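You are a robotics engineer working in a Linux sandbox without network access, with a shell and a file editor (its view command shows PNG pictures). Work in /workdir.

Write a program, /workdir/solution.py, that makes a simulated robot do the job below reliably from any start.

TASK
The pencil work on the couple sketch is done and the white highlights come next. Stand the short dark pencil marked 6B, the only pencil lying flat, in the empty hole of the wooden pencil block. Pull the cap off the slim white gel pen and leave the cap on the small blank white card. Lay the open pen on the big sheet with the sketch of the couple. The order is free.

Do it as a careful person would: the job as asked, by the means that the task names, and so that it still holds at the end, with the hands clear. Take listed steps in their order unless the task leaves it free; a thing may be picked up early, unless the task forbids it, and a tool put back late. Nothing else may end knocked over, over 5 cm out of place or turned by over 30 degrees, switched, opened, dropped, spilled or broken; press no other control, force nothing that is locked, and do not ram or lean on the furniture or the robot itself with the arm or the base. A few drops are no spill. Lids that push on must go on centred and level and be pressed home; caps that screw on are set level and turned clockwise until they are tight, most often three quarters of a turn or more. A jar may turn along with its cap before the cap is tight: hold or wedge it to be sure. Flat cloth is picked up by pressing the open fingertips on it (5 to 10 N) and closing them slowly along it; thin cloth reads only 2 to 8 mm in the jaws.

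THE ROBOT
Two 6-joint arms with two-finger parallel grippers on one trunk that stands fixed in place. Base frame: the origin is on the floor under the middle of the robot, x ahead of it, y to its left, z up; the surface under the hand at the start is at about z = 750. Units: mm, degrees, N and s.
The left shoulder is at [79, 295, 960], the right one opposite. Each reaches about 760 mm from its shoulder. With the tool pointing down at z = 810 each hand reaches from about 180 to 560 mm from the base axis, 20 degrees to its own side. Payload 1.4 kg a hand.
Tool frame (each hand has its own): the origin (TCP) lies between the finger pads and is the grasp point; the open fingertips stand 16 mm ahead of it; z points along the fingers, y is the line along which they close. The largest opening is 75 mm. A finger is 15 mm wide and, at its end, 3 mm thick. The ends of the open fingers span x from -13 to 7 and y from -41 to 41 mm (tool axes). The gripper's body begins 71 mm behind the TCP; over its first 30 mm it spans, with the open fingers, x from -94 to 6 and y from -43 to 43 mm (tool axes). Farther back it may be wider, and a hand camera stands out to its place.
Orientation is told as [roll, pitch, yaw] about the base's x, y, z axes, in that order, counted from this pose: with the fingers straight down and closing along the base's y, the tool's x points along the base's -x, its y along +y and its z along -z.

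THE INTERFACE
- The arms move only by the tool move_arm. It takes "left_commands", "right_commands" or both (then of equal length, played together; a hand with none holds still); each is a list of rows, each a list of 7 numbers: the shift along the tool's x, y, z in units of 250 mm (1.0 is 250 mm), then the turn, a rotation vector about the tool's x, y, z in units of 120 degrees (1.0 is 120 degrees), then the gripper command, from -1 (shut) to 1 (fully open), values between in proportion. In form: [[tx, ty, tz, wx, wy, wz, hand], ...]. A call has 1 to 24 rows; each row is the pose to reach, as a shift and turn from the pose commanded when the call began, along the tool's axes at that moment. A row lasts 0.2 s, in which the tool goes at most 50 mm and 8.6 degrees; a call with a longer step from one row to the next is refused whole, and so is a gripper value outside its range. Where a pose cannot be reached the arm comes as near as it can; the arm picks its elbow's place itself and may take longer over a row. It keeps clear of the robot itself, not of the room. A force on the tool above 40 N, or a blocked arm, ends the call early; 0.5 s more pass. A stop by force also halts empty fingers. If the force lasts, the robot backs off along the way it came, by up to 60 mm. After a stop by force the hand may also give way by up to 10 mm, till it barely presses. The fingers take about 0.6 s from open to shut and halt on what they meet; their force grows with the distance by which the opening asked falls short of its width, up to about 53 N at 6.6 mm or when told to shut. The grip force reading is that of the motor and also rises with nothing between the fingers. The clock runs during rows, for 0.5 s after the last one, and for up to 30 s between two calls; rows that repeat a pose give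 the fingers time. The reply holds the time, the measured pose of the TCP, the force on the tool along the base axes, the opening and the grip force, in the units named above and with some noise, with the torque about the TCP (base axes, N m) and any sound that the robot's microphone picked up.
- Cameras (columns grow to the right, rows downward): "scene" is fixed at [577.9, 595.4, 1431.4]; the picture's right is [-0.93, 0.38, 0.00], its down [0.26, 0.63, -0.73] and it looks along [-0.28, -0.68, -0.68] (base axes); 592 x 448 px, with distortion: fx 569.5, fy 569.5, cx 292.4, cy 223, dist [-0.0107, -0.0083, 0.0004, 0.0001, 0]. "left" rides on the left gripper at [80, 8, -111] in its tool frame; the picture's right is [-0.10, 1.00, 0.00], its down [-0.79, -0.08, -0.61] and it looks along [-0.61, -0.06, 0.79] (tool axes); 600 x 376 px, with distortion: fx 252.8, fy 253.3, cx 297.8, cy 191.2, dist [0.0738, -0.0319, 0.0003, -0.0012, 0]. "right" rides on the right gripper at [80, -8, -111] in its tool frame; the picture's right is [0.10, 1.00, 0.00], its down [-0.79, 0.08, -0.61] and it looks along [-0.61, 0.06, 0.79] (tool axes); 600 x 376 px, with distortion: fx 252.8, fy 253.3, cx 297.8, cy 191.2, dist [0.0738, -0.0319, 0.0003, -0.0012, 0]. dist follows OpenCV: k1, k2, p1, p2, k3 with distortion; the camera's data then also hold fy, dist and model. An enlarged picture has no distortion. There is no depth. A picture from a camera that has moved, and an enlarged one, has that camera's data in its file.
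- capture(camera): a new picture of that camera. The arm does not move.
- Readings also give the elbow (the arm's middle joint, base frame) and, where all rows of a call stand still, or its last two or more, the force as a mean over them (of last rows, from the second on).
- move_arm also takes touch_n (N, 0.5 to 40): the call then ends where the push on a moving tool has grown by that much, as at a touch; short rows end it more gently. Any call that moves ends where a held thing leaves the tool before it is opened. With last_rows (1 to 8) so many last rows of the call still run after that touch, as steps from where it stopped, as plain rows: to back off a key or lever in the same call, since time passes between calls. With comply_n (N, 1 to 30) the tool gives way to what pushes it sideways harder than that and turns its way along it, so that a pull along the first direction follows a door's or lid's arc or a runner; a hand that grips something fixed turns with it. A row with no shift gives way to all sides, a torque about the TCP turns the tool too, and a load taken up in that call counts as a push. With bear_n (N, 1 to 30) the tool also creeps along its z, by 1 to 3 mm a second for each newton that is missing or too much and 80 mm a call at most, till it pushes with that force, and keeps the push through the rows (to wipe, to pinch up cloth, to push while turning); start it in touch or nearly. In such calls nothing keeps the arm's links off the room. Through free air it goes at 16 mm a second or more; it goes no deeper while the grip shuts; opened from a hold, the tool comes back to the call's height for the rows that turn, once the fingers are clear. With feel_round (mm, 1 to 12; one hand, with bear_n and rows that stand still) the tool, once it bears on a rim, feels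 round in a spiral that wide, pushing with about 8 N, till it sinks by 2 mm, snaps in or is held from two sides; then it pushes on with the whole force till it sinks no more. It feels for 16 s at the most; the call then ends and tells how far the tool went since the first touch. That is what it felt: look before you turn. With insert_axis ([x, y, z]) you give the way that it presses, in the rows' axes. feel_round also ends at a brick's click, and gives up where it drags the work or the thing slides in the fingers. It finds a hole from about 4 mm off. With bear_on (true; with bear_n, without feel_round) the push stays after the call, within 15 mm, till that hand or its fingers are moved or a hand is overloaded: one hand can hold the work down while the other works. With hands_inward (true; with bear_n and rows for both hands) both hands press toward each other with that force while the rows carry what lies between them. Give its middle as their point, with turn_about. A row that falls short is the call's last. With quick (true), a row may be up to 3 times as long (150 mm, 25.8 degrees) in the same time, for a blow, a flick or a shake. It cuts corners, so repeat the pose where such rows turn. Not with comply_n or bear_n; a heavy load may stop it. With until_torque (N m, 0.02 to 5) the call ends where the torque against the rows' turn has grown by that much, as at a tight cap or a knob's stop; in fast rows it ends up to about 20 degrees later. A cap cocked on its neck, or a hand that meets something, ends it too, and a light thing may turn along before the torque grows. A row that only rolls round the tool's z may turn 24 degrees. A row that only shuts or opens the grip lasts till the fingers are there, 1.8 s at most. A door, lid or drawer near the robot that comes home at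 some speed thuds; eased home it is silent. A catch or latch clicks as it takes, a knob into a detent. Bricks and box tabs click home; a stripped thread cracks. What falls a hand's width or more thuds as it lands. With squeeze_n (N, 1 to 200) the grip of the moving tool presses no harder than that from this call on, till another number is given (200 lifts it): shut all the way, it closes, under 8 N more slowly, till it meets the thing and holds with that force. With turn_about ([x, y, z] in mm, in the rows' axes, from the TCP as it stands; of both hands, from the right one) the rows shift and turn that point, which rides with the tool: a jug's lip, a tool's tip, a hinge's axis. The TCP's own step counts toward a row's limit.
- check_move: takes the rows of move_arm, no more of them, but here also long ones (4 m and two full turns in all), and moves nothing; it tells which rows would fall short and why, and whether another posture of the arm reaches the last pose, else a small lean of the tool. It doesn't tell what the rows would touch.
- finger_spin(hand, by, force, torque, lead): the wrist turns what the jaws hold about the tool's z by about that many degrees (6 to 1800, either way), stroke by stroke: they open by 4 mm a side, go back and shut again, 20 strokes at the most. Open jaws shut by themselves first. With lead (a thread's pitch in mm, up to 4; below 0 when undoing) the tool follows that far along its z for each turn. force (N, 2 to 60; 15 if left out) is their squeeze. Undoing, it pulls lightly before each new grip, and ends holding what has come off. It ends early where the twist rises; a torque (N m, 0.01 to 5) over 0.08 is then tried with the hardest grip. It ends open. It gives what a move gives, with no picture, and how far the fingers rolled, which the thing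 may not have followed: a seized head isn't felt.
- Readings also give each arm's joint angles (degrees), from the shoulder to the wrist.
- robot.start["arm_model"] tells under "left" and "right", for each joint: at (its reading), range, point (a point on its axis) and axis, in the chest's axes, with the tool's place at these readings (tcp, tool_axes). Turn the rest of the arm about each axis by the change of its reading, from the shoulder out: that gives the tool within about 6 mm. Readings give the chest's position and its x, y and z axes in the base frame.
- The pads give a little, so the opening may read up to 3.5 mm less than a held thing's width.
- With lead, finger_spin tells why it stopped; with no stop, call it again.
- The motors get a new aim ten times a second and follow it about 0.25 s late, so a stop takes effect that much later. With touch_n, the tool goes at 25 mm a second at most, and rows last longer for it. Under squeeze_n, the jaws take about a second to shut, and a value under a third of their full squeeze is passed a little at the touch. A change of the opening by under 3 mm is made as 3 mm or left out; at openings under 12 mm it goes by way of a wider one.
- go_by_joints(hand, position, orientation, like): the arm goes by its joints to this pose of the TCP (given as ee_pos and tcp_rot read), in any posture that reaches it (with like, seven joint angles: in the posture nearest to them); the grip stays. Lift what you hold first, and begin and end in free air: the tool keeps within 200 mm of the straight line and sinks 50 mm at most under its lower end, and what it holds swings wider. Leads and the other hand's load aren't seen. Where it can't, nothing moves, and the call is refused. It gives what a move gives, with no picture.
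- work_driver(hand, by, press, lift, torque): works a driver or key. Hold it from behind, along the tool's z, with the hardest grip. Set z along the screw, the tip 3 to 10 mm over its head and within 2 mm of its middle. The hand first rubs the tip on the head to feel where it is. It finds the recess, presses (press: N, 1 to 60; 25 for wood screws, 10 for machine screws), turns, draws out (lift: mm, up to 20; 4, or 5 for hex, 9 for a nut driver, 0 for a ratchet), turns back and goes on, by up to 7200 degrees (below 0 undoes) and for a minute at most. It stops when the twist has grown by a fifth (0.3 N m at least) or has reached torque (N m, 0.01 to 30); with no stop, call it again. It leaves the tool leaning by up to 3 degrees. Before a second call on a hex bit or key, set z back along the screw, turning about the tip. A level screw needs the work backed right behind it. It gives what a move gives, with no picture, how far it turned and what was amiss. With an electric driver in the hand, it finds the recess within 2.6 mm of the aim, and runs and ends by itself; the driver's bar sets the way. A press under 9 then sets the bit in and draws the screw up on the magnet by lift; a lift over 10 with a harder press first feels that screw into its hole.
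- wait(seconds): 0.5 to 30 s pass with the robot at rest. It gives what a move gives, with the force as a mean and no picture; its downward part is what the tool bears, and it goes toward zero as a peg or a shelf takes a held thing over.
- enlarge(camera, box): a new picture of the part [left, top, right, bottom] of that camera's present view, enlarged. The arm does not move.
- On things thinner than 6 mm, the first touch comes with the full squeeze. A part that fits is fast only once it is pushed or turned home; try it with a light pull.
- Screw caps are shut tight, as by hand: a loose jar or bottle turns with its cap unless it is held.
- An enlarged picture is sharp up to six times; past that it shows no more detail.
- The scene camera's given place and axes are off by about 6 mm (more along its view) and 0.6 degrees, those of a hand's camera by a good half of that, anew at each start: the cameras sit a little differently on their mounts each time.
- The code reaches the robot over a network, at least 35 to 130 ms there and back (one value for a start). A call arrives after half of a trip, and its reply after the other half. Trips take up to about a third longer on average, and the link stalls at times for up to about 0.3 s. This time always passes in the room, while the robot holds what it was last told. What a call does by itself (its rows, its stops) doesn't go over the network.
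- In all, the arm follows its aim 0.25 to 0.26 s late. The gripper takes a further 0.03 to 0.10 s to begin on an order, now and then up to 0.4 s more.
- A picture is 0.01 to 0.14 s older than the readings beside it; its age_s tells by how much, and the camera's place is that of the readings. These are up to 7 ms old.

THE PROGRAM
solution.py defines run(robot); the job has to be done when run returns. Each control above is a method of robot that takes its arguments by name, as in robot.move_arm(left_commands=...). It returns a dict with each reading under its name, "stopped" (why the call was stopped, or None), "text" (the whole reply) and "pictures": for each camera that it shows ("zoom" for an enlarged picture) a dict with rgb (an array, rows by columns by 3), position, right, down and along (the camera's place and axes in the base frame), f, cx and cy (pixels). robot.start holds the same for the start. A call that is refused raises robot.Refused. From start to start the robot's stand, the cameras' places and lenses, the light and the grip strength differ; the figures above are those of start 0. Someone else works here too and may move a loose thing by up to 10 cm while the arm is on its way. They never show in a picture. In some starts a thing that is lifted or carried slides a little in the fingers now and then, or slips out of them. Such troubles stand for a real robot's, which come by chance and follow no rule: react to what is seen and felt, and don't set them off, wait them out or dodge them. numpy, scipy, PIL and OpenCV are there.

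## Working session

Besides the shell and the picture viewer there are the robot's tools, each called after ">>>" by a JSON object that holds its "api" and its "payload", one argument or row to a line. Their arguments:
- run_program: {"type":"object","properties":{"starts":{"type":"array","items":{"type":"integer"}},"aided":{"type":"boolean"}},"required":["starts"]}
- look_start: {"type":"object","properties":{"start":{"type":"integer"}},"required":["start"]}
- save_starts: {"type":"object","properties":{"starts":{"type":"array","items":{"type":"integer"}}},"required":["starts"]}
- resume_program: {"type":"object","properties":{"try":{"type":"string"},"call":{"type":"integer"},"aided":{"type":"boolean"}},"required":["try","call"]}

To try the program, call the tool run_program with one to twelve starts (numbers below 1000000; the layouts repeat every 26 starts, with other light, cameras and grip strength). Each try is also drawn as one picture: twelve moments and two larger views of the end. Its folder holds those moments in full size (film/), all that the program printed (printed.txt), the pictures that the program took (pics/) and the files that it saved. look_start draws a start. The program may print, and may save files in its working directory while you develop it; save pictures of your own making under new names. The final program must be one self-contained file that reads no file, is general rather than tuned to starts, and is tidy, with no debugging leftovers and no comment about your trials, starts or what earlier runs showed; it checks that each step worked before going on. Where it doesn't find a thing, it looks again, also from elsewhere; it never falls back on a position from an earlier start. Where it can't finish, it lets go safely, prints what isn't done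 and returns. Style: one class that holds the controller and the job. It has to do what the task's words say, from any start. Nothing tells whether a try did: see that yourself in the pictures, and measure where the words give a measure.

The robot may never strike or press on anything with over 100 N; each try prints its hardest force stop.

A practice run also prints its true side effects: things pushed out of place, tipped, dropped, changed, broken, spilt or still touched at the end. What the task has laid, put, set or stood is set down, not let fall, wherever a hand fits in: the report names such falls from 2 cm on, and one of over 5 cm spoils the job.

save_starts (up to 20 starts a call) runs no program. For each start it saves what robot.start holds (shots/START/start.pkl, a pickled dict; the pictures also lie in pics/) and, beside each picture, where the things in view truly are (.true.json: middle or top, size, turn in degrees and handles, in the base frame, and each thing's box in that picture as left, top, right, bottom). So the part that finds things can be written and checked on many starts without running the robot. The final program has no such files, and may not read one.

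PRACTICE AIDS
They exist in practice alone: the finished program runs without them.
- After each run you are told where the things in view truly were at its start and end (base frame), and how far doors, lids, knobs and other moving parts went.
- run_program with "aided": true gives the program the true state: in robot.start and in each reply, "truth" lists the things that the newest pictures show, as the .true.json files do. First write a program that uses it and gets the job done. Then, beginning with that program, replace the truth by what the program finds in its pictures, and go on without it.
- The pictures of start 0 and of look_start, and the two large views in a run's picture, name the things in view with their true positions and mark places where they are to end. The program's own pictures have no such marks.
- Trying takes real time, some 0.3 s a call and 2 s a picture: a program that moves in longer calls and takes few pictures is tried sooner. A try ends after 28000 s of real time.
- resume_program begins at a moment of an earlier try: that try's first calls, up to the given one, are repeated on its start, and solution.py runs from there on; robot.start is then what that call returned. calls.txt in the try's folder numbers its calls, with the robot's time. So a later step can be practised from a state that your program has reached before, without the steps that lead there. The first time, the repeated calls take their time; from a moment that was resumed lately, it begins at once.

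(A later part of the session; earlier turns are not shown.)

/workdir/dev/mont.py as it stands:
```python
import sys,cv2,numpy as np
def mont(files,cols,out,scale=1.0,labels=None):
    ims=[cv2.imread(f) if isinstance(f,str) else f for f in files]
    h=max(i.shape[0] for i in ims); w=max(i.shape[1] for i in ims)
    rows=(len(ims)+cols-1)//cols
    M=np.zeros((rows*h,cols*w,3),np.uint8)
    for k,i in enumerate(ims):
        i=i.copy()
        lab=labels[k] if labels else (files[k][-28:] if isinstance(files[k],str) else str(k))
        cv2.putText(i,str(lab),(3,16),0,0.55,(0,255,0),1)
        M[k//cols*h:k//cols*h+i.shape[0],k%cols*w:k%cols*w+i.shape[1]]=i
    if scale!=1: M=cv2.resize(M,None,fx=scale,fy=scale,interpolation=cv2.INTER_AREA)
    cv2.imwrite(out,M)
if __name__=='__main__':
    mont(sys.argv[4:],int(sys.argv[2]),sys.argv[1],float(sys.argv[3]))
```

```bash
cd /workdir; cat dev/parts/d_rods.py; cat dev/parts/e_job.py; cat dev/build.py
```

```text
    # ---------------------------------------------------------------- pencil, pen and cap
    # A rod's axis points to the pencil's point, the pen's nib or the cap's closed end.

    @staticmethod
    def rod_points(rod, count=7):
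        return rod.centre + np.linspace(-0.5, 0.5, count)[:, None] * RODS[rod.kind][0] * rod.axis

    def pencils_in(self, view):
        """Pencils on the table: a yellow end with a navy shaft of the right length behind it."""
        size, radius = RODS["pencil"]
        block = self.box_mask(view, "block", 1.0)
        yellow = (view.warmth > 0.72) & (view.light > 105.0) & ~block
        navy = (view.warmth < -0.14).astype(np.float32)
        ways = heading(np.radians(np.arange(360.0)))
        for pixels in self.blobs(yellow, 5):
            points = self.on_level(view, pixels, TABLE + radius)
            end = points.mean(axis=0)
            if not 1.5 < np.sqrt(points.var(axis=0).sum()) < 8.0:
                continue
            shafts = end + ways[:, None] * np.arange(8.0, 92.0, 2.0)[:, None]
            match = sample(navy, self.project(view, shafts)).mean(axis=1)
            axis = unit((match * (ways @ ways[match.argmax()] > 0.99)) ** 4 @ ways)
            rod = Record(kind="pencil", centre=end + (size / 2 - 5.0) * axis, axis=axis)
            beside = np.vstack([self.rod_points(rod) + way * 13.0 * np.cross(UP, axis) for way in (-1, 1)])
            point = self.project(view, end + np.arange(92.0, 112.0)[:, None] * axis)
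            beyond = self.project(view, end + np.arange(118.0, 130.0)[:, None] * axis)
            if (match.max() > 0.5 and sample(navy, self.project(view, beside)).mean() < 0.3
                    and sample(view.light, point).max() > 90.0 and sample(navy, beyond).mean() < 0.3
                    and not sample(block, np.vstack([point, self.project(view, self.rod_points(rod))])).any()):
                yield rod

    def white_rods_in(self, view):
        """Pens and caps on the bare table, told apart by their length and their widths."""
        white = (np.abs(view.warmth + 0.04) < 0.17) & (view.light > 160.0)
        white &= ~self.box_mask(view, "card", 2.0) & ~self.box_mask(view, "sheet", 2.0)
        white = cv2.morphologyEx(white.astype(np.uint8), cv2.MORPH_OPEN, np.ones((2, 2)))
        for pixels in self.blobs(white, 40):
            points = self.on_level(view, pixels, TABLE + 5.5)
            middle = points.mean(axis=0)
            axis = np.linalg.eigh(np.cov(points.T))[1][:, -1]
            along, across = (points - middle) @ axis, (points - middle) @ np.cross(UP, axis)
            if not 25.0 < np.ptp(along) < 200.0 or np.ptp(across) > 40.0:
                continue
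            sight = (middle - view.eye) / (view.eye[2] - middle[2])
            bins = ((along - along.min()) / np.ptp(along) * 11.999).astype(int)
            widths = np.array([across[bins == i].std() if np.any(bins == i) else 0.0 for i in range(12)])
            widths *= np.sqrt(12.0) / np.hypot(1.0, sight @ np.cross(UP, axis))
            ends = middle + np.array([[along.min()], [along.max()]]) * axis
            overhang = np.abs((ends - view.eye) @ axis) / (view.eye[2] - middle[2]) * widths[[0, -1]] * 0.4
            ends += (overhang * (1, -1))[:, None] * axis
            size = length(ends[1] - ends[0])
            if abs(size - 152.0) < 10.0 and 7.5 < np.median(widths) < 12.5:
                bare = widths[[0, -1]].min() < 0.72 * np.median(widths)
                kind = "pen" if bare else "capped pen"
                forward = widths[0] - widths[-1] if bare else widths[-3:].sum() - widths[:3].sum()
                if widths[[0, -1]].max() < 0.8 * np.median(widths):
                    continue
            elif 33.0 < size < 51.0 and 10.0 < np.sort(widths)[-3] < 16.5:
                kind, forward = "cap", widths[-4:].sum() - widths[:4].sum()
            else:
                continue
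            axis = axis * (1.0 if forward > 0 else -1.0)
            centre = ends[int(forward > 0)] - RODS[kind][0] / 2 * axis if kind == "cap" else ends.mean(axis=0)
            if self.visible(view, ends + np.array([[-0.03], [0.03]]) * (ends[1] - ends[0]), 1.0).all():
                self.note('  white', kind, centre, np.degrees(bearing(axis)), 'size', size, widths)  # dbg
                yield Record(kind=kind, centre=centre, axis=axis)

    def rod_in(self, view, kind, within=400.0):
        """The rod of a kind in a view that lies nearest to where it last was, or None."""
        found = self.pencils_in(view) if kind == "pencil" else self.white_rods_in(view)
        last = self.rods[kind].centre if kind in self.rods else np.array([330.0, 0.0, TABLE])
        found = [rod for rod in found if rod.kind == kind and self.in_reach(rod.centre, 540.0)
                 and length((rod.centre - last)[:2]) < within]
        return min(found, key=lambda rod: length(rod.centre - last), default=None)

    def measure(self, side, kind):
        """Look closely at a rod that lies on the table, and remember where it is."""
        view = self.look(side)
        rod = self.rod_in(view, kind) or self.rods[kind]
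        self.rods[kind] = rod
        rod = self.rod_in(self.zoom(view, self.rod_points(rod), 25.0), kind, 40.0)
        if rod:
            self.rods[kind] = rod
        self.note('measure', side, kind, rod and rod.centre, rod and np.degrees(bearing(rod.axis)))  # dbg
        return rod

    def still_there(self, view, rod):
        """Whether the visible part of a rod shows where it is expected."""
        points = rod.centre + 0.86 * (self.rod_points(rod, 15) - rod.centre)
        points = points[self.visible(view, points)]
        pixels = self.project(view, points[:, None] + np.arange(-5.0, 5.1)[:, None] * np.cross(UP, rod.axis))
        light, warmth = sample(view.light, pixels), sample(view.warmth, pixels)
        if rod.kind == "pencil":
            shows = (warmth < -0.14) | (light > 150.0) | (warmth > 0.72)
        else:
            shows = (np.abs(warmth) < 0.22) & (light > 125.0)
        self.note('still there', len(points), shows.any(axis=1).astype(int))  # dbg
        return np.sum(~shows.any(axis=1)) <= 0.15 * len(points)

    def sight_shaft(self, view, pencil, reach):
        """The plane through the camera and the held pencil, and the ray to its yellow end's edge."""
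        butt = pencil.centre - RODS["pencil"][0] / 2 * pencil.axis
        across = unit(np.cross(pencil.axis, butt - view.eye))
        navy = np.clip(-(view.warmth + 0.08) / 0.2, 0.0, 1.0)
        along, offsets = np.arange(14.0, 56.0), np.arange(-reach - 6.0, reach + 6.05, 0.1)
        along = along[self.visible(view, butt + along[:, None] * pencil.axis, 1.0)]
        if len(along) < 15:
            return None
        kernel = np.concatenate([np.full(23, -0.5), np.ones(75), np.full(23, -0.5)]) / 75
        best = (0.0, 0.0, 0.0)
        for slant in np.arange(-0.3, 0.301, 0.005):
            sideways = offsets + slant * (along[:, None] - 30.0)
            points = butt + along[:, None, None] * pencil.axis + sideways[..., None] * across
            score = np.convolve(sample(navy, self.project(view, points)).mean(axis=0), kernel, "valid")
            best = max(best, (score.max(), offsets[60 + score.argmax()], slant))
        score, offset, slant = best
        along = np.arange(-22.0, 42.0, 0.2)
        line = butt + along[:, None] * pencil.axis + (offset + slant * (along[:, None] - 30.0)) * across
        pixels = self.project(view, line[:, None] + np.arange(-2.0, 2.1)[:, None] * across)
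        warmth = np.clip(sample(view.warmth, pixels).mean(axis=1), -0.3, 1.0)
        step = np.convolve(warmth, np.repeat([-1.0, 1.0], 12) / 12, "valid")
        self.note('  shaft', view.camera, 'score', score, 'off', offset, 'slant', slant, 'step', step.max(), 'at', along[12 + step.argmax()])  # dbg
        if score < 0.4 or step.max() < 0.5:
            return None
        ray = unit(line[12 + step.argmax()] - view.eye)
        return Record(eye=view.eye, ray=ray, normal=unit(np.cross(ray, line[-1] - line[0])))

    # ---------------------------------------------------------------- finding things

    def take_in(self, view):
        """Remember the pencil and the capped pen if a view shows them."""
        for kind in ("pencil", "capped pen"):
            rod = self.rod_in(view, kind)
            if rod:
                self.rods[kind] = rod

    def survey(self):
        """Map the table from several postures of both arms."""
        for side in SIDES:
            view = self.develop(side, self.robot.start["pictures"][side])
            self.register(view)
            self.take_in(view)
        poses = {side: self.aimed_pose(side) for side in SIDES}
        for side, (place, tool) in poses.items():
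            self.glide({side: (place + max(TABLE + 240.0 - place[2], 0.0) * UP, tool)}, 30.0)
            self.arms[side].grip = 0.0
        for x, y, z, yaw, lean in ((330, 300, 260, 0, 0), (420, 230, 260, 20, 15), (330, 150, 250, 50, 15),
                                   (330, 160, 250, -25, 5)):
            for side, way in zip(SIDES, (1, -1)):
                q = self.solve(side, np.array([x, way * y, TABLE + z]), attitude(heading(np.radians(-way * yaw)), lean))
                if q is not None and self.travel(side, q):
                    self.take_in(self.look(side))
        self.note('map', {n: self.state[SLOT[n]] * (1, 1, 57.3) for n in self.mapped}, {k: r.centre for k, r in self.rods.items()})  # dbg

    # ---------------------------------------------------------------- picking and laying

    def grasp_pose(self, rod, grasp):
        tool = attitude(grasp.way * rod.axis, grasp.lean)
        place = rod.centre + grasp.along * rod.axis
        return np.array([place[0], place[1], self.touch_height(tool)]), tool

    def hover(self, side, pose, height):
        return self.solve(side, pose[0] + height * UP, pose[1])

    def approach(self, kind, grasps):
        """Bring the open hands down round a rod, looking on the way. False if it isn't there."""
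        poses, seen = {}, {}
        for grasp in grasps:
            side, planned = grasp.side, self.rods[kind]
            self.arms[side].grip = 36.0
            q = self.hover(side, self.grasp_pose(planned, grasp), 75.0)
            if q is None or not self.travel(side, q):
                return False
            rod = seen[side] = self.measure(side, kind)
            if not rod or length(self.rod_points(rod) - self.rod_points(planned)).max() > 18.0:
                return False
            poses[side] = self.grasp_pose(rod, grasp)
        if not self.glide({side: (place + 18.0 * UP, tool) for side, (place, tool) in poses.items()}):
            return False
        self.settle(poses)
        return all(self.still_there(self.look(side), seen[side]) for side in poses) and self.touch_down(poses)

    def hold(self, side, rod):
        """Note how a rod lies in a hand."""
        place, tool = self.pose(side)
        self.held[side] = Record(kind=rod.kind, centre=(rod.centre - place) @ tool, axis=rod.axis @ tool)

    def carried(self, side):
        place, tool = self.pose(side)
        rod = self.held[side]
        return Record(kind=rod.kind, centre=place + tool @ rod.centre, axis=tool @ rod.axis)

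    def pick(self, kind, grasps):
        sides = [grasp.side for grasp in grasps]
        if not self.approach(kind, grasps):
            return False
        self.grip(sides, 0.0)
        self.note('gripped', [(self.opening(s), self.reply[s + '_finger_force']) for s in sides])  # dbg
        for side in sides:
            self.hold(side, self.rods[kind])
            self.held[side].centre[1] = 0.0
            self.held[side].axis = unit(self.held[side].axis * (1, 0, 1))
        return True

    def truth(self, *names):  # dbg
        for t in self.robot.capture(camera='scene').get('truth', []):  # dbg
            if t['name'] in names and (t['name'] != 'drawing pencil' or t['size'][0] < 130):  # dbg
                self.note('TRUTH', t['name'], t.get('centre'), t.get('yaw'), t.get('tilt'))  # dbg
  # dbg
    def run(self):
        self.survey()
        self.park('right')
        g = Record(side='left', along=5.0, way=1, lean=-25.0)
        rod = self.rods['pencil']
        q = self.vantage('right', self.rod_points(rod), lambda o: 1 - np.abs(o[:, 0]) / 150 - np.abs(o[:, 2] - 80) / 300, self.hover('left', self.grasp_pose(rod, g), 75.0))
        self.note(self.pick('pencil', [g]), self.held['left'])
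        v = self.look('scene'); self.zoom(v, self.rod_points(rod), 10)
        self.shift(['left'], 40 * UP)
        self.truth('drawing pencil'); self.note(self.carried('left'))
        v = self.look('left'); self.sight_shaft(self.zoom(v, self.rod_points(self.carried('left'))[:4], 12), self.carried('left'), 10)
        origin, axes = self.box_frame('block')
        if axes[0, 0] < 0: axes = -axes
        hole = origin + 14 * axes[:, 0] + 50 * UP
        h = self.held['left']
        facing = heading(np.radians(-78.))
        def pose_for(butt):
            a = unit(np.array([0, 0, 1.]) - h.axis * h.axis[2])
            tool = np.array([facing, np.cross(UP, facing), UP]).T @ np.array([a, np.cross(h.axis, a), h.axis])
            return butt - tool @ (h.centre - 58 * h.axis), tool
        qh = self.solve('left', *pose_for(hole + 10 * UP))
        def suits(o):
            d = length(o); flat = unit(o * (1, 1, 0))
            return np.min([(np.abs(flat @ axes[:, 1]) - 0.45) * 5, (np.abs(np.cross(flat, facing)[:, 2]) - 0.55) * 3, (0.85 - o[:, 2] / d) * 3, (o[:, 2] / d - 0.3) * 5, (420 - d) / 150], axis=0)
        q = self.vantage('right', hole + np.array([[0, 0, 0], [0, 0, 25], [0, 0, 50]]), suits, qh)
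        self.travel('right', q)
        self.travel('left', self.solve('left', *pose_for(hole + 25 * UP - 70 * facing)), 25)
        for target in (None, hole + 15 * UP, hole + 6 * UP):
            if target is not None:
                self.glide({'left': pose_for(target)}); self.settle({'left': pose_for(target)})
            self.truth('drawing pencil'); self.note(self.carried('left'), self.opening('left'))
            for side in SIDES:
                v = self.look(side); c = self.carried('left')
                self.sight_shaft(self.zoom(v, np.vstack([self.rod_points(c)[:4], hole]), 12), c, 10)
        self.shift(['left'], -80 * facing + 20 * UP)
        pose = self.grasp_pose(rod, g)
        self.travel('left', self.hover('left', pose, 30)); self.touch_down({'left': pose}); self.grip(['left'], 30); self.held['left'] = None
        self.shift(['left'], 60 * UP); self.truth('drawing pencil')
        gs = [Record(side='left', along=-42.0, way=1, lean=32.0), Record(side='right', along=64.0, way=-1, lean=32.0)]
        rod = self.rods['capped pen']
        self.note(self.pick('capped pen', gs))
        v = self.look('scene'); self.zoom(v, self.rod_points(rod), 30)
        self.shift(SIDES, 28 * UP, 6)
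        self.truth('gel pen', 'pen cap')
        for k in range(9):
            ok = self.glide({g.side: (self.aimed_pose(g.side)[0] - g.way * 5 * rod.axis, self.aimed_pose(g.side)[1]) for g in gs}, 3)
            self.note('pull', k, ok, *[(self.pose(s)[0], self.pose(s)[0] - self.aimed_pose(s)[0], self.reply[s + '_ft_force'], self.opening(s)) for s in SIDES])
        self.truth('gel pen', 'pen cap')
        v = self.look('scene'); self.zoom(v, self.rod_points(rod), 50)
        for s in SIDES: self.look(s)


def run(robot):
    job = Job(robot)
    try:  # dbg
        job.run()  # dbg
    finally:  # dbg
        pickle.dump((job.shots, {k: v for k, v in robot.start.items()}), open('shots.pkl', 'wb'))  # dbg
import glob,sys
src=''.join(open(f).read() for f in sorted(glob.glob('/workdir/dev/parts/*.py')))
open('/workdir/dev/sol.py','w').write(src)
if len(sys.argv)>1:
    if sys.argv[1]=='final': src=''.join(l for l in src.splitlines(True) if not l.rstrip().endswith('# dbg'))
    open('/workdir/solution.py','w').write(src)
```

```bash
cd /workdir; cat runs/006_start4/printed.txt | cut -c1-260; ls runs/006_start4 runs/006_start4/pics | head -120
```

```text
0 #1 reg left {'sheet': 0.72} cost 3.97 d [-4.  10.3 -6.4]
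0 #2 reg right {'sheet': 0.46, 'block': 0.79} cost 3.89 d [-6.   0.9 -1.5]
0 #2   white capped pen [294.8 151.4 755.5] -87.77 size 147.30 [10.1 11.9 12.8 10.9  9.1  8.8  8.7  8.6  8.4  8.3  8.1  7.5]
2 #2 travel left route 0 to [ 330.  300. 1010.] [-0.6  8.6 84.3 84.8 86.8  1.5] needed [27. 27.]
4 #3 reg left {'card': 1.0, 'sheet': 0.71, 'block': 0.37} cost 3.89 d [-3.  -0.2  0.6]
4 #3   white capped pen [293.8 155.9 755.5] -88.62 size 153.74 [ 9.3 10.9 12.1 10.   8.4  8.2  8.3  7.9  7.9  7.8  7.7  8. ]
4 #3 travel left route 0 to [ 420.  230. 1010.] [10.4 16.2 74.4 72.1 84.3 -6.1] needed [27. 27.]
5 #4 reg left {'sheet': 0.79, 'block': 0.59} cost 2.55 d [-2.   0.6 -0.6]
5 #4 travel right route 0 to [ 420. -230. 1010.] [10.4 17.3 73.8 72.9 89.3 -6.7] needed [27. 27.]
7 #5 reg right {'sheet': 0.83, 'block': 0.47} cost 3.12 d [-2.5  1.1 -0.2]
7 #5 travel left route 0 to [ 330.  150. 1000.] [ 28.1   3.4  91.4  68.4  81.2 -17.9] needed [27. 27.]
9 #6 reg left {'sheet': 0.86, 'block': 0.85} cost 3.15 d [-1.5  0.2 -0.1]
9 #6 travel right route 0 to [ 330. -150. 1000.] [ 28.5   3.5  92.5  67.9  86.9 -18.4] needed [27. 27.]
11 #7 reg right {'card': 1.0, 'sheet': 0.63, 'block': 0.63} cost 7.52 d [0.8 0.1 0. ]
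11 #7   white capped pen [287.8 157.4 755.5] -88.70 size 145.82 [11.  12.8 13.5 10.7  9.1  8.6  8.8  8.8  8.4  8.6  8.4  7.5]
11 #7   white cap [1075.1  -28.3  755.5] -163.99 size 46.02 [ 6.  15.1 12.2 15.  14.9 16.4 11.6 14.7 17.2 11.8 14.5  9.3]
11 #7 travel left route 0 to [ 330.  160. 1000.] [22.3 10.9 82.9 80.2 90.3 50.3] needed [27. 27.]
14 #8 reg left {'card': 1.0, 'sheet': 0.88, 'block': 0.24} cost 4.81 d [-0.7  1.2  0.6]
14 #8 travel right route 0 to [ 330. -160. 1000.] [23.1 10.1 85.1 79.4 96.  50.5] needed [27. 27.]
17 #9 reg right {'sheet': 0.94, 'block': 0.7} cost 8.31 d [-0.6 -0.1  0.2]
17 #9 map {'block': array([ 351.2, -143.1,    0.7]), 'card': array([325.6, 334.5, -89.3]), 'sheet': array([563.3,  66.1,   0.8])} {'pencil': array([271.2,   4.2, 753.6]), 'capped pen': array([287.8, 157.4, 755.5])}
17 #9 travel right route 0 to [ 304. -357. 1006.] [-15.  -8. 102.  70.  90.   0.] needed [27. 27.]
19 #9 vantage right [ -20.9 -353.8  113.1] 0.75
19 #9 travel left route 0 to [276.2   4.2 832.9] [41.2 51.7 68.4 76.5 70.1 41.3] needed [27. 27.]
22 #10 reg left {'block': 0.46} cost 1.55 d [ 0.6  0.4 -1.8]
22 #11 measure left pencil [270.    5.7 753.6] 0.91
24 #12 reg left {'block': 0.3} cost 0.52 d [ 0.1  0.2 -0.2]
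24 #12 still there 15 [1 1 1 1 1 1 1 1 1 1 1 1 1 1 1]
25 #12   down left -5.00 [ 0.3 -0.9  9.2] [-0.1 -0.6 -0.3] [0.3, 1.3, 0.9]
26 #12   down left 0.00 [ 1.3 -0.7  4.3] [-0.2 -0.7 -0.1] [4.2, -2.8, -0.2]
27 #12   down left 4.00 [-0.3 -0.1  0.2] [-0.2 -0.6 -0.2] [2.0, -1.2, 0.5]
28 #12   down left 8.00 [-0.9  0.8 -3.8] [-0.1 -0.6 -0.2] [-1.5, 0.1, 2.0]
28 #12   down left 12.00 [-1.7  0.6 -6.3] [ 0.  -0.4 -0.2] [-0.5, 0.5, 1.7]
29 #12   down left 16.00 [-1.7  0.7 -6.7] [ 0.  -0.4 -0.2] [-0.7, 1.1, 3.9]
31 #12 gripped [(6.2, 57.6)]
31 #12 True namespace(kind='pencil', centre=array([ 3.8,  0. , -0.9]), axis=array([-0.9,  0. , -0.4]))
32 #14 TRUTH drawing pencil [276.0, 5.0, 776.0] 0.00 1
32 #14 namespace(kind='pencil', centre=array([266.6,   8.8, 777.8]), axis=array([ 1.,  0., -0.]))
32 #15 reg left {'block': 0.29} cost 0.41 d [-0.1  0.2 -0.2]
32 #16   shaft left score 0.72 off 1.80 slant 0.01 step 0.50 at 9.80
32 #16 vantage right [-152.9 -136.9  127.9] 0.95
32 #16 travel right route 0 to [ 341.4 -223.7  912.6] [-10.2 -10.5 139.1  19.5  50.9  10.3] needed [27. 27.]
35 #16 travel left route 0 to [350.7 -76.8 886.1] [ 41.6  17.5 127.3 -29.   54.1 -13.1] needed [20.8 27. ]
39 #16 TRUTH drawing pencil [362.0, -89.0, 890.0] -89.00 90
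39 #16 namespace(kind='pencil', centre=array([350.6, -76. , 887. ]), axis=array([-0.,  0.,  1.])) 6.20
39 #17 reg left {'block': 0.4} cost 2.29 d [-0.3 -0.8  2.1]
39 #18   shaft left score 0.64 off -10.00 slant -0.30 step 0.34 at 10.80
39 #19 reg right {'sheet': 0.57, 'block': 0.33} cost 4.26 d [ 1.4 -1.2  1. ]
39 #20   shaft right score 0.48 off -4.70 slant -0.02 step 0.03 at 37.40
42 #20 TRUTH drawing pencil [378.0, -154.0, 877.0] -159.00 90
42 #20 namespace(kind='pencil', centre=array([ 366.1, -142.5,  877.2]), axis=array([-0.,  0.,  1.])) 6.20
42 #21 reg left {'block': 0.32} cost 1.10 d [0.5 0.1 0.4]
42 #22   shaft left score 0.53 off -7.60 slant -0.11 step 0.30 at -11.00
42 #23 reg right {'sheet': 0.41, 'block': 0.32} cost 3.78 d [ 0.1 -0.2  0.2]
42 #24   shaft right score 0.80 off -4.90 slant 0.00 step 0.98 at 9.40
44 #24 TRUTH drawing pencil [375.0, -155.0, 869.0] -119.00 90
44 #24 namespace(kind='pencil', centre=array([ 365.1, -143.1,  869.3]), axis=array([-0.,  0.,  1.])) 6.20
44 #25 reg left {'block': 0.36} cost 0.45 d [ 0.   0.3 -0. ]
44 #26   shaft left score 0.56 off -7.00 slant -0.14 step 0.49 at -12.00
44 #27 reg right {'sheet': 0.38, 'block': 0.3} cost 1.71 d [ 0.  -0.1  0.1]
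44 #28   shaft right score 0.67 off -4.20 slant -0.04 step 0.71 at 8.60
47 #28 travel left route 0 to [276.2   4.2 787.9] [41.5 55.7 71.7 69.1 69.7 41.4] needed [27. 27.]
52 #28   down left -5.00 [ 1.1 -0.9 10.2] [-0.3 -1.  -0.2] [-1.2, 1.1, 1.6]
53 #28   down left 0.00 [ 0.4 -0.1  5.5] [-0.2 -1.  -0.3] [-0.3, -1.5, 1.7]
54 #28   down left 4.00 [ 0.5 -0.1  1.8] [-0.2 -1.  -0.3] [0.0, -0.2, 1.6]
55 #28   down left 8.00 [ 0.3  0.5 -3.7] [-0.2 -0.9 -0.2] [-2.7, 1.4, 1.8]
55 #28   down left 12.00 [-0.5  0.1 -4.7] [-0.3 -0.8 -0.2] [-3.0, 2.4, 2.8]
59 #28 TRUTH drawing pencil [280.0, -1.0, 753.0] -1.00 0
59 #28 travel left route 0 to [286.9 199.3 832.5] [ 10.3  -1.9 138.4  33.6  55.2 -73.3] needed [27. 27.]
62 #29 reg left {'sheet': 0.53, 'block': 0.37} cost 2.41 d [-0.2 -0.3  0.7]
62 #29   white capped pen [290.3 151.  755.5] -88.65 size 153.20 [ 9.6 11.  12.3  9.2  8.4  8.   8.   7.9  8.   7.9  7.8  8.5]
62 #30 measure left capped pen None None
62 #30 False
64 #32 TRUTH gel pen [300.0, 150.0, 755.0] -90.00 89
64 #32 TRUTH pen cap [300.0, 93.0, 757.0] -90.00 89
66 #32 pull 0 True (array([284.2, 205. , 857.4]), array([-2.4,  1. , -3.8]), [-0.8, -1.1, -2.1], 36.0) (array([ 342.5, -228.8,  938.2]), array([-1.1,  1.1, -3.6]), [-2.0, 2.6, -2.5], 0.0)
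67 #32 pull 1 True (array([283.7, 208.9, 857.5]), array([-2.8, -0.2, -3.7]), [-0.4, -1.2, -2.5], 36.0) (array([ 342.4, -234.3,  939.5]), array([-1.3,  0.6, -2.3]), [-0.9, 3.3, -2.0], 0.0)
68 #32 pull 2 True (array([284.2, 214.9, 857.4]), array([-2.2,  0.8, -3.7]), [-0.8, -1.3, -1.0], 36.0) (array([ 342.3, -238.6,  939.7]), array([-1.5,  1.3, -2.1]), [-2.7, 3.3, -1.9], 0.0)
68 #32 pull 3 True (array([284. , 219.5, 857.4]), array([-2.3,  0.4, -3.7]), [-1.2, -1.1, -1.8], 36.0) (array([ 342.8, -244.3,  940. ]), array([-1.1,  0.6, -1.8]), [-2.0, 2.6, -1.1], 0.0)
70 #32 pull 4 True (array([283.6, 225.1, 858.4]), array([-2.6,  1. , -2.7]), [-0.4, -0.1, -0.4], 36.0) (array([ 342.7, -248.4,  939.1]), array([-1.3,  1.6, -2.6]), [-3.0, 2.2, -1.9], 0.0)
70 #32 pull 5 True (array([283.8, 230.2, 858.6]), array([-2.2,  1.1, -2.6]), [-1.5, -1.1, -2.2], 36.0) (array([ 343.1, -254.2,  939.7]), array([-1. ,  0.8, -2.1]), [-3.7, 4.2, -2.1], 0.0)
72 #32 pull 6 True (array([284.8, 234.4, 860.4]), array([-1.1,  0.3, -0.8]), [2.3, 1.0, 0.0], 36.0) (array([ 343. , -258. ,  939.4]), array([-1.3,  1.9, -2.4]), [-1.9, 2.1, -1.3], 0.0)
72 #32 pull 7 True (array([284.8, 238.3, 860. ]), array([-1. , -0.7, -1.2]), [-1.0, -1.1, -1.1], 36.0) (array([ 342.5, -263.7,  940.4]), array([-1.8,  1.2, -1.4]), [-2.9, 2.9, -1.2], 0.0)
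73 #32 pull 8 True (array([284.3, 243.7, 860.3]), array([-1.4, -0.4, -0.9]), [-3.3, -0.9, -1.3], 36.0) (array([ 343.2, -268.9,  938.9]), array([-1.3,  1. , -2.9]), [-3.5, 4.1, -0.9], 0.0)
73 #32 TRUTH gel pen [300.0, 150.0, 755.0] -90.00 89
73 #32 TRUTH pen cap [300.0, 93.0, 757.0] -90.00 89
73 #35 reg left {'sheet': 0.62, 'block': 0.37} cost 1.96 d [ 0.  -0.2  0.1]
73 #36 reg right {'sheet': 0.55, 'block': 0.28} cost 2.99 d [-0.5  0.6  0.3]
runs/006_start4:
calls.txt
film
film.png
pics
printed.txt
shots.pkl
solution.py

runs/006_start4/pics:
000_left.json
000_left.png
000_right.json
000_right.png
000_scene.json
000_scene.png
004_left.json
004_left.png
007_left.json
007_left.png
009_right.json
009_right.png
011_left.json
011_left.png
014_right.json
014_right.png
016_left.json
016_left.png
019_right.json
019_right.png
022_left.json
022_left.png
023_zoom.json
023_zoom.png
027_left.json
027_left.png
036_scene.json
036_scene.png
037_zoom.json
037_zoom.png
039_scene.json
039_scene.png
040_left.json
040_left.png
041_zoom.json
041_zoom.png
045_scene.json
045_scene.png
046_left.json
046_left.png
047_zoom.json
047_zoom.png
048_right.json
048_right.png
049_zoom.json
049_zoom.png
051_scene.json
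051_scene.png
052_left.json
052_left.png
053_zoom.json
053_zoom.png
054_right.json
054_right.png
055_zoom.json
055_zoom.png
058_scene.json
058_scene.png
059_left.json
059_left.png
060_zoom.json
060_zoom.png
061_right.json
061_right.png
062_zoom.json
062_zoom.png
074_scene.json
074_scene.png
076_left.json
076_left.png
077_zoom.json
077_zoom.png
078_scene.json
078_scene.png
079_zoom.json
079_zoom.png
081_scene.json
081_scene.png
092_scene.json
092_scene.png
093_scene.json
093_scene.png
094_zoom.json
094_zoom.png
095_left.json
095_left.png
096_right.json
096_right.png
```

View /workdir/runs/006_start4/film.png

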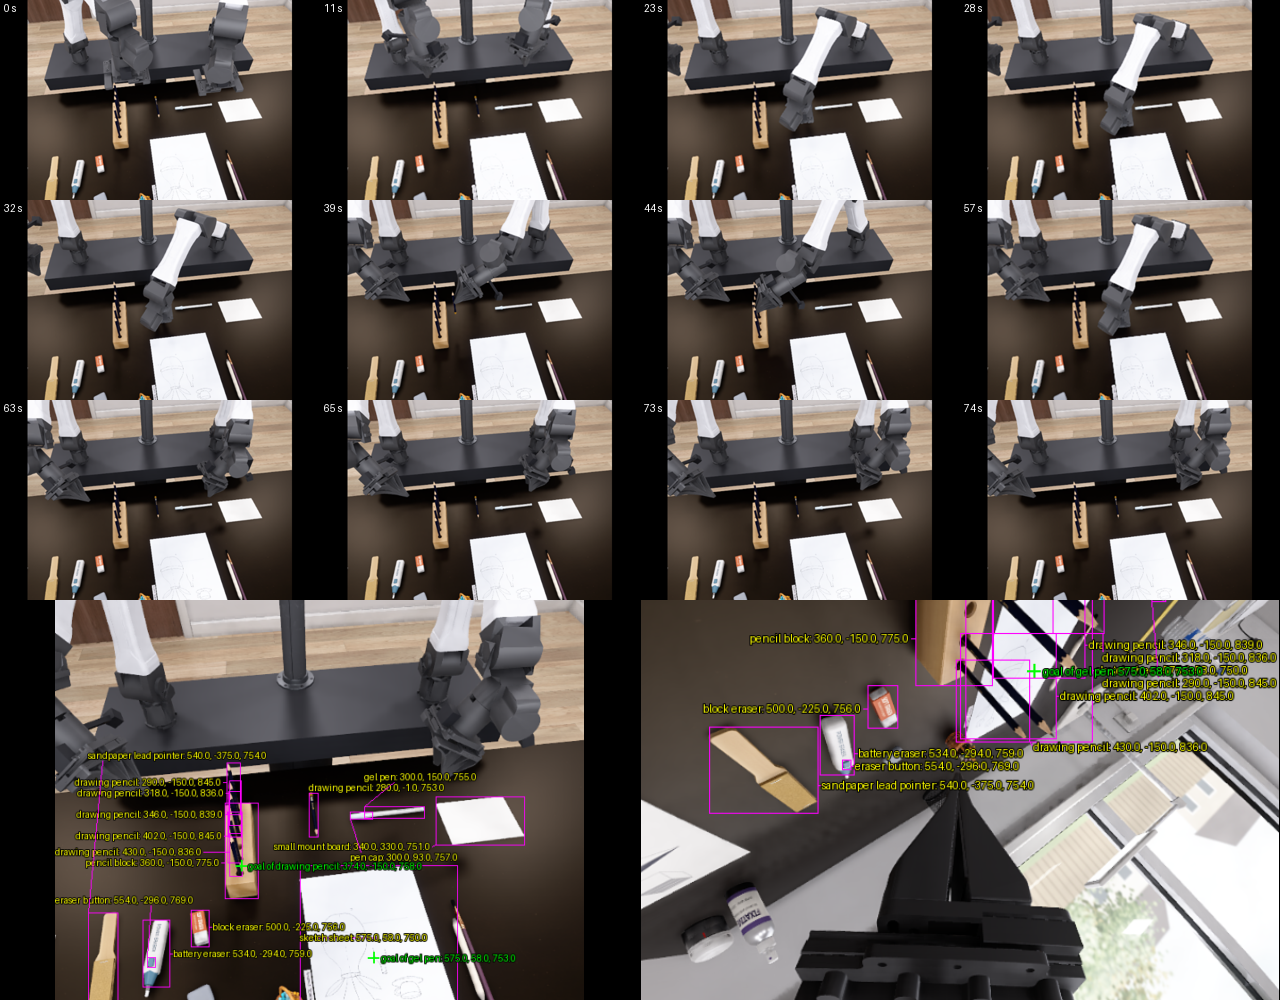

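```bash
cd /workdir/runs/006_start4/pics; python3 ../../../dev/mont.py /tmp/m1.png 3 0.9 022_left.png 023_zoom.png 027_left.png 040_left.png 041_zoom.png 037_zoom.png 076_left.png 077_zoom.png 079_zoom.png; python3 ../../../dev/mont.py /tmp/m2.png 4 0.75 046_left.png 047_zoom.png 048_right.png 049_zoom.png 052_left.png 053_zoom.png 054_right.png 055_zoom.png 059_left.png 060_zoom.png 061_right.png 062_zoom.png
```

```text
(no output)
```

View /tmp/m1.png

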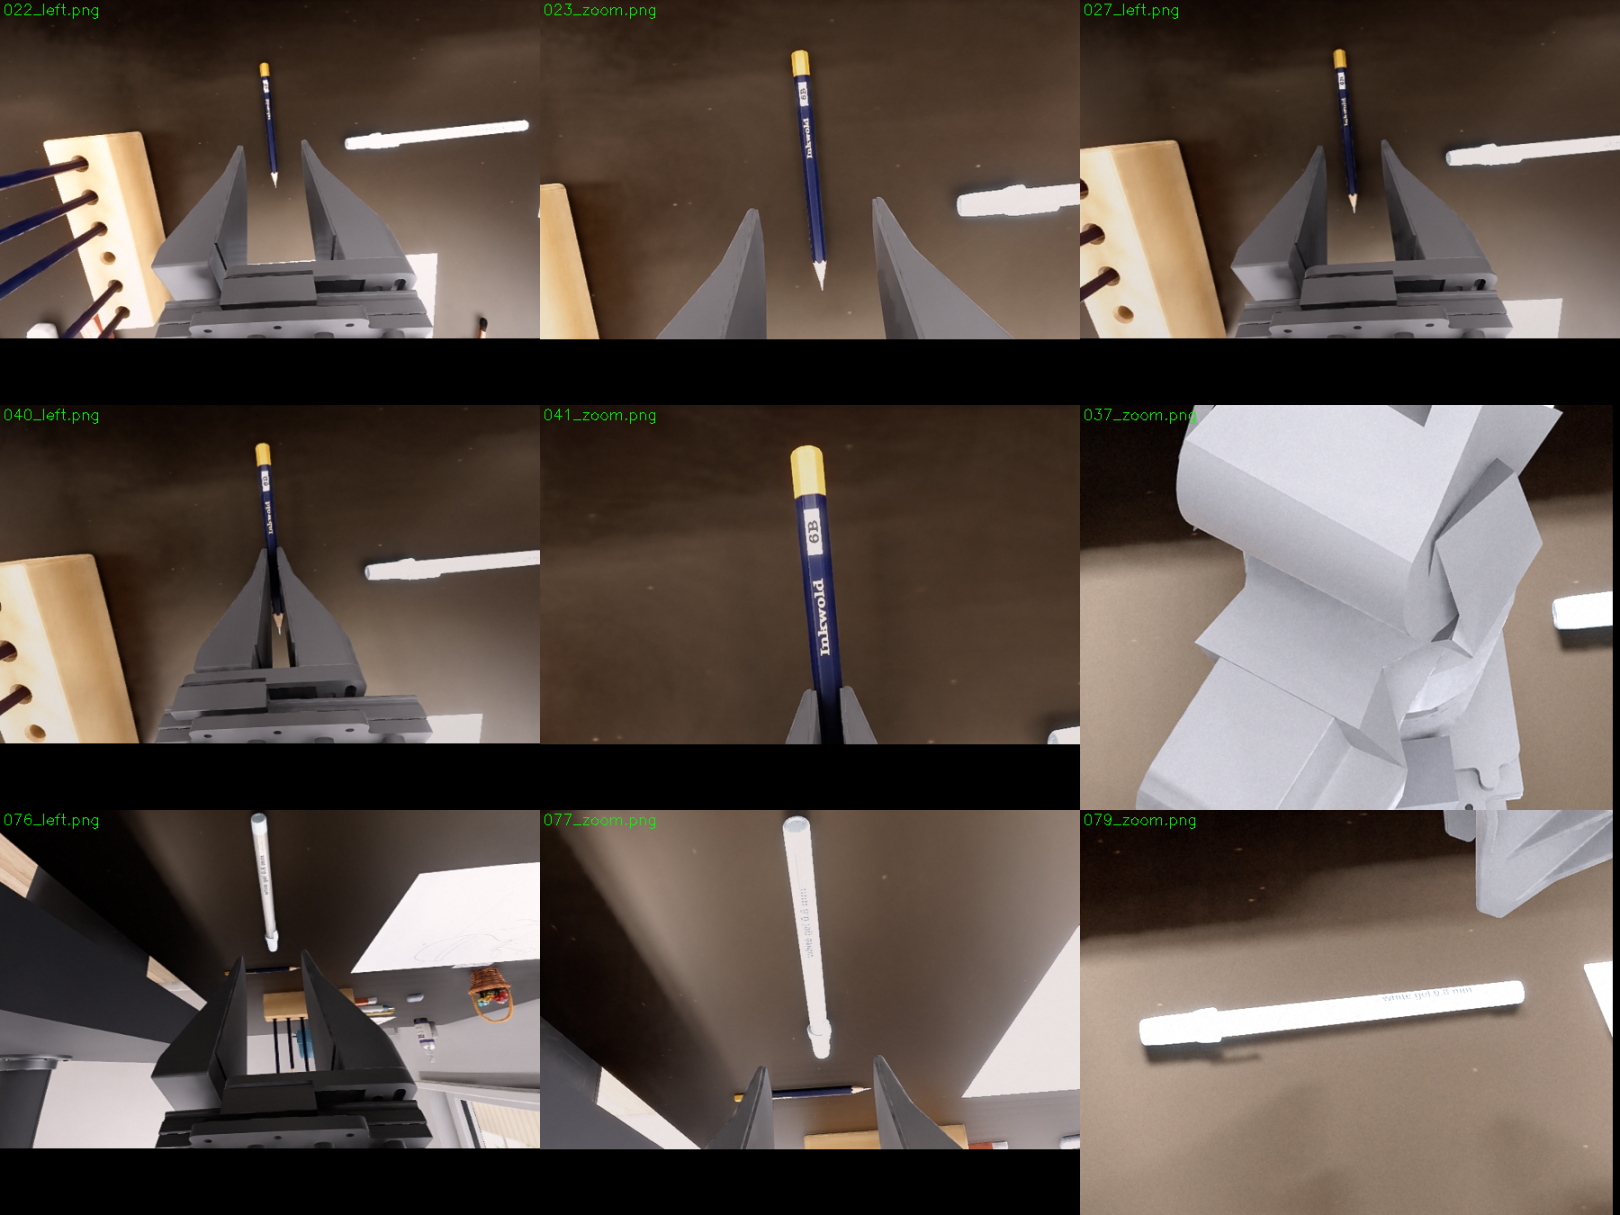

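View /tmp/m2.png

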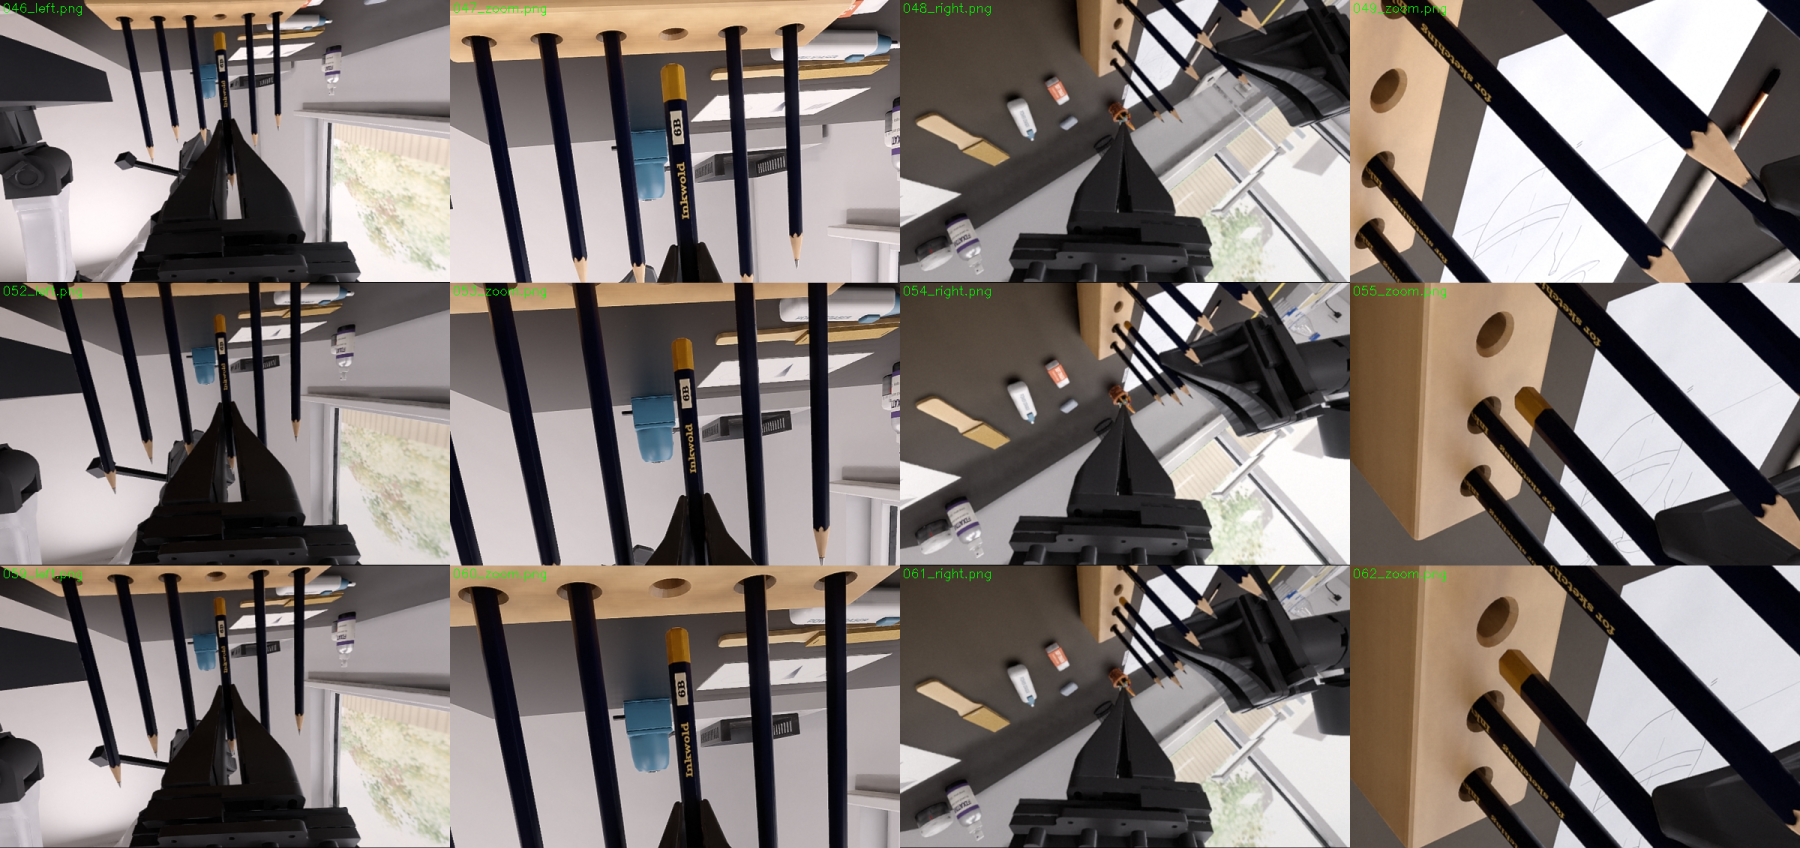

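```bash
cd /workdir/runs/006_start4/pics; cat > /tmp/w.py <<'E'
import cv2,numpy as np,sys
ims=[]
for f in sys.argv[1:]:
    b=cv2.imread(f); rgb=cv2.GaussianBlur(b[...,::-1].astype(np.float32),(0,0),.7)
    w=np.log((rgb[...,0]+6)/(rgb[...,2]+6))
    c=cv2.applyColorMap(np.uint8(np.clip((w+.5)/2.5,0,1)*255),cv2.COLORMAP_TURBO)
    ims.append(np.vstack([b[:376,:600],c[:376,:600]]))
bar=cv2.applyColorMap(np.uint8(np.tile(np.linspace(0,255,600*len(ims)),(20,1))),cv2.COLORMAP_TURBO)
for v in np.arange(-.5,2,.25): cv2.putText(bar,'%.2f'%v,(int((v+.5)/2.5*600*len(ims)),14),0,.45,(255,255,255),1)
cv2.imwrite('/tmp/w.png',np.vstack([np.hstack(ims),bar]))
E
python3 /tmp/w.py 041_zoom.png 060_zoom.png 062_zoom.png
```

```text
(no output)
```

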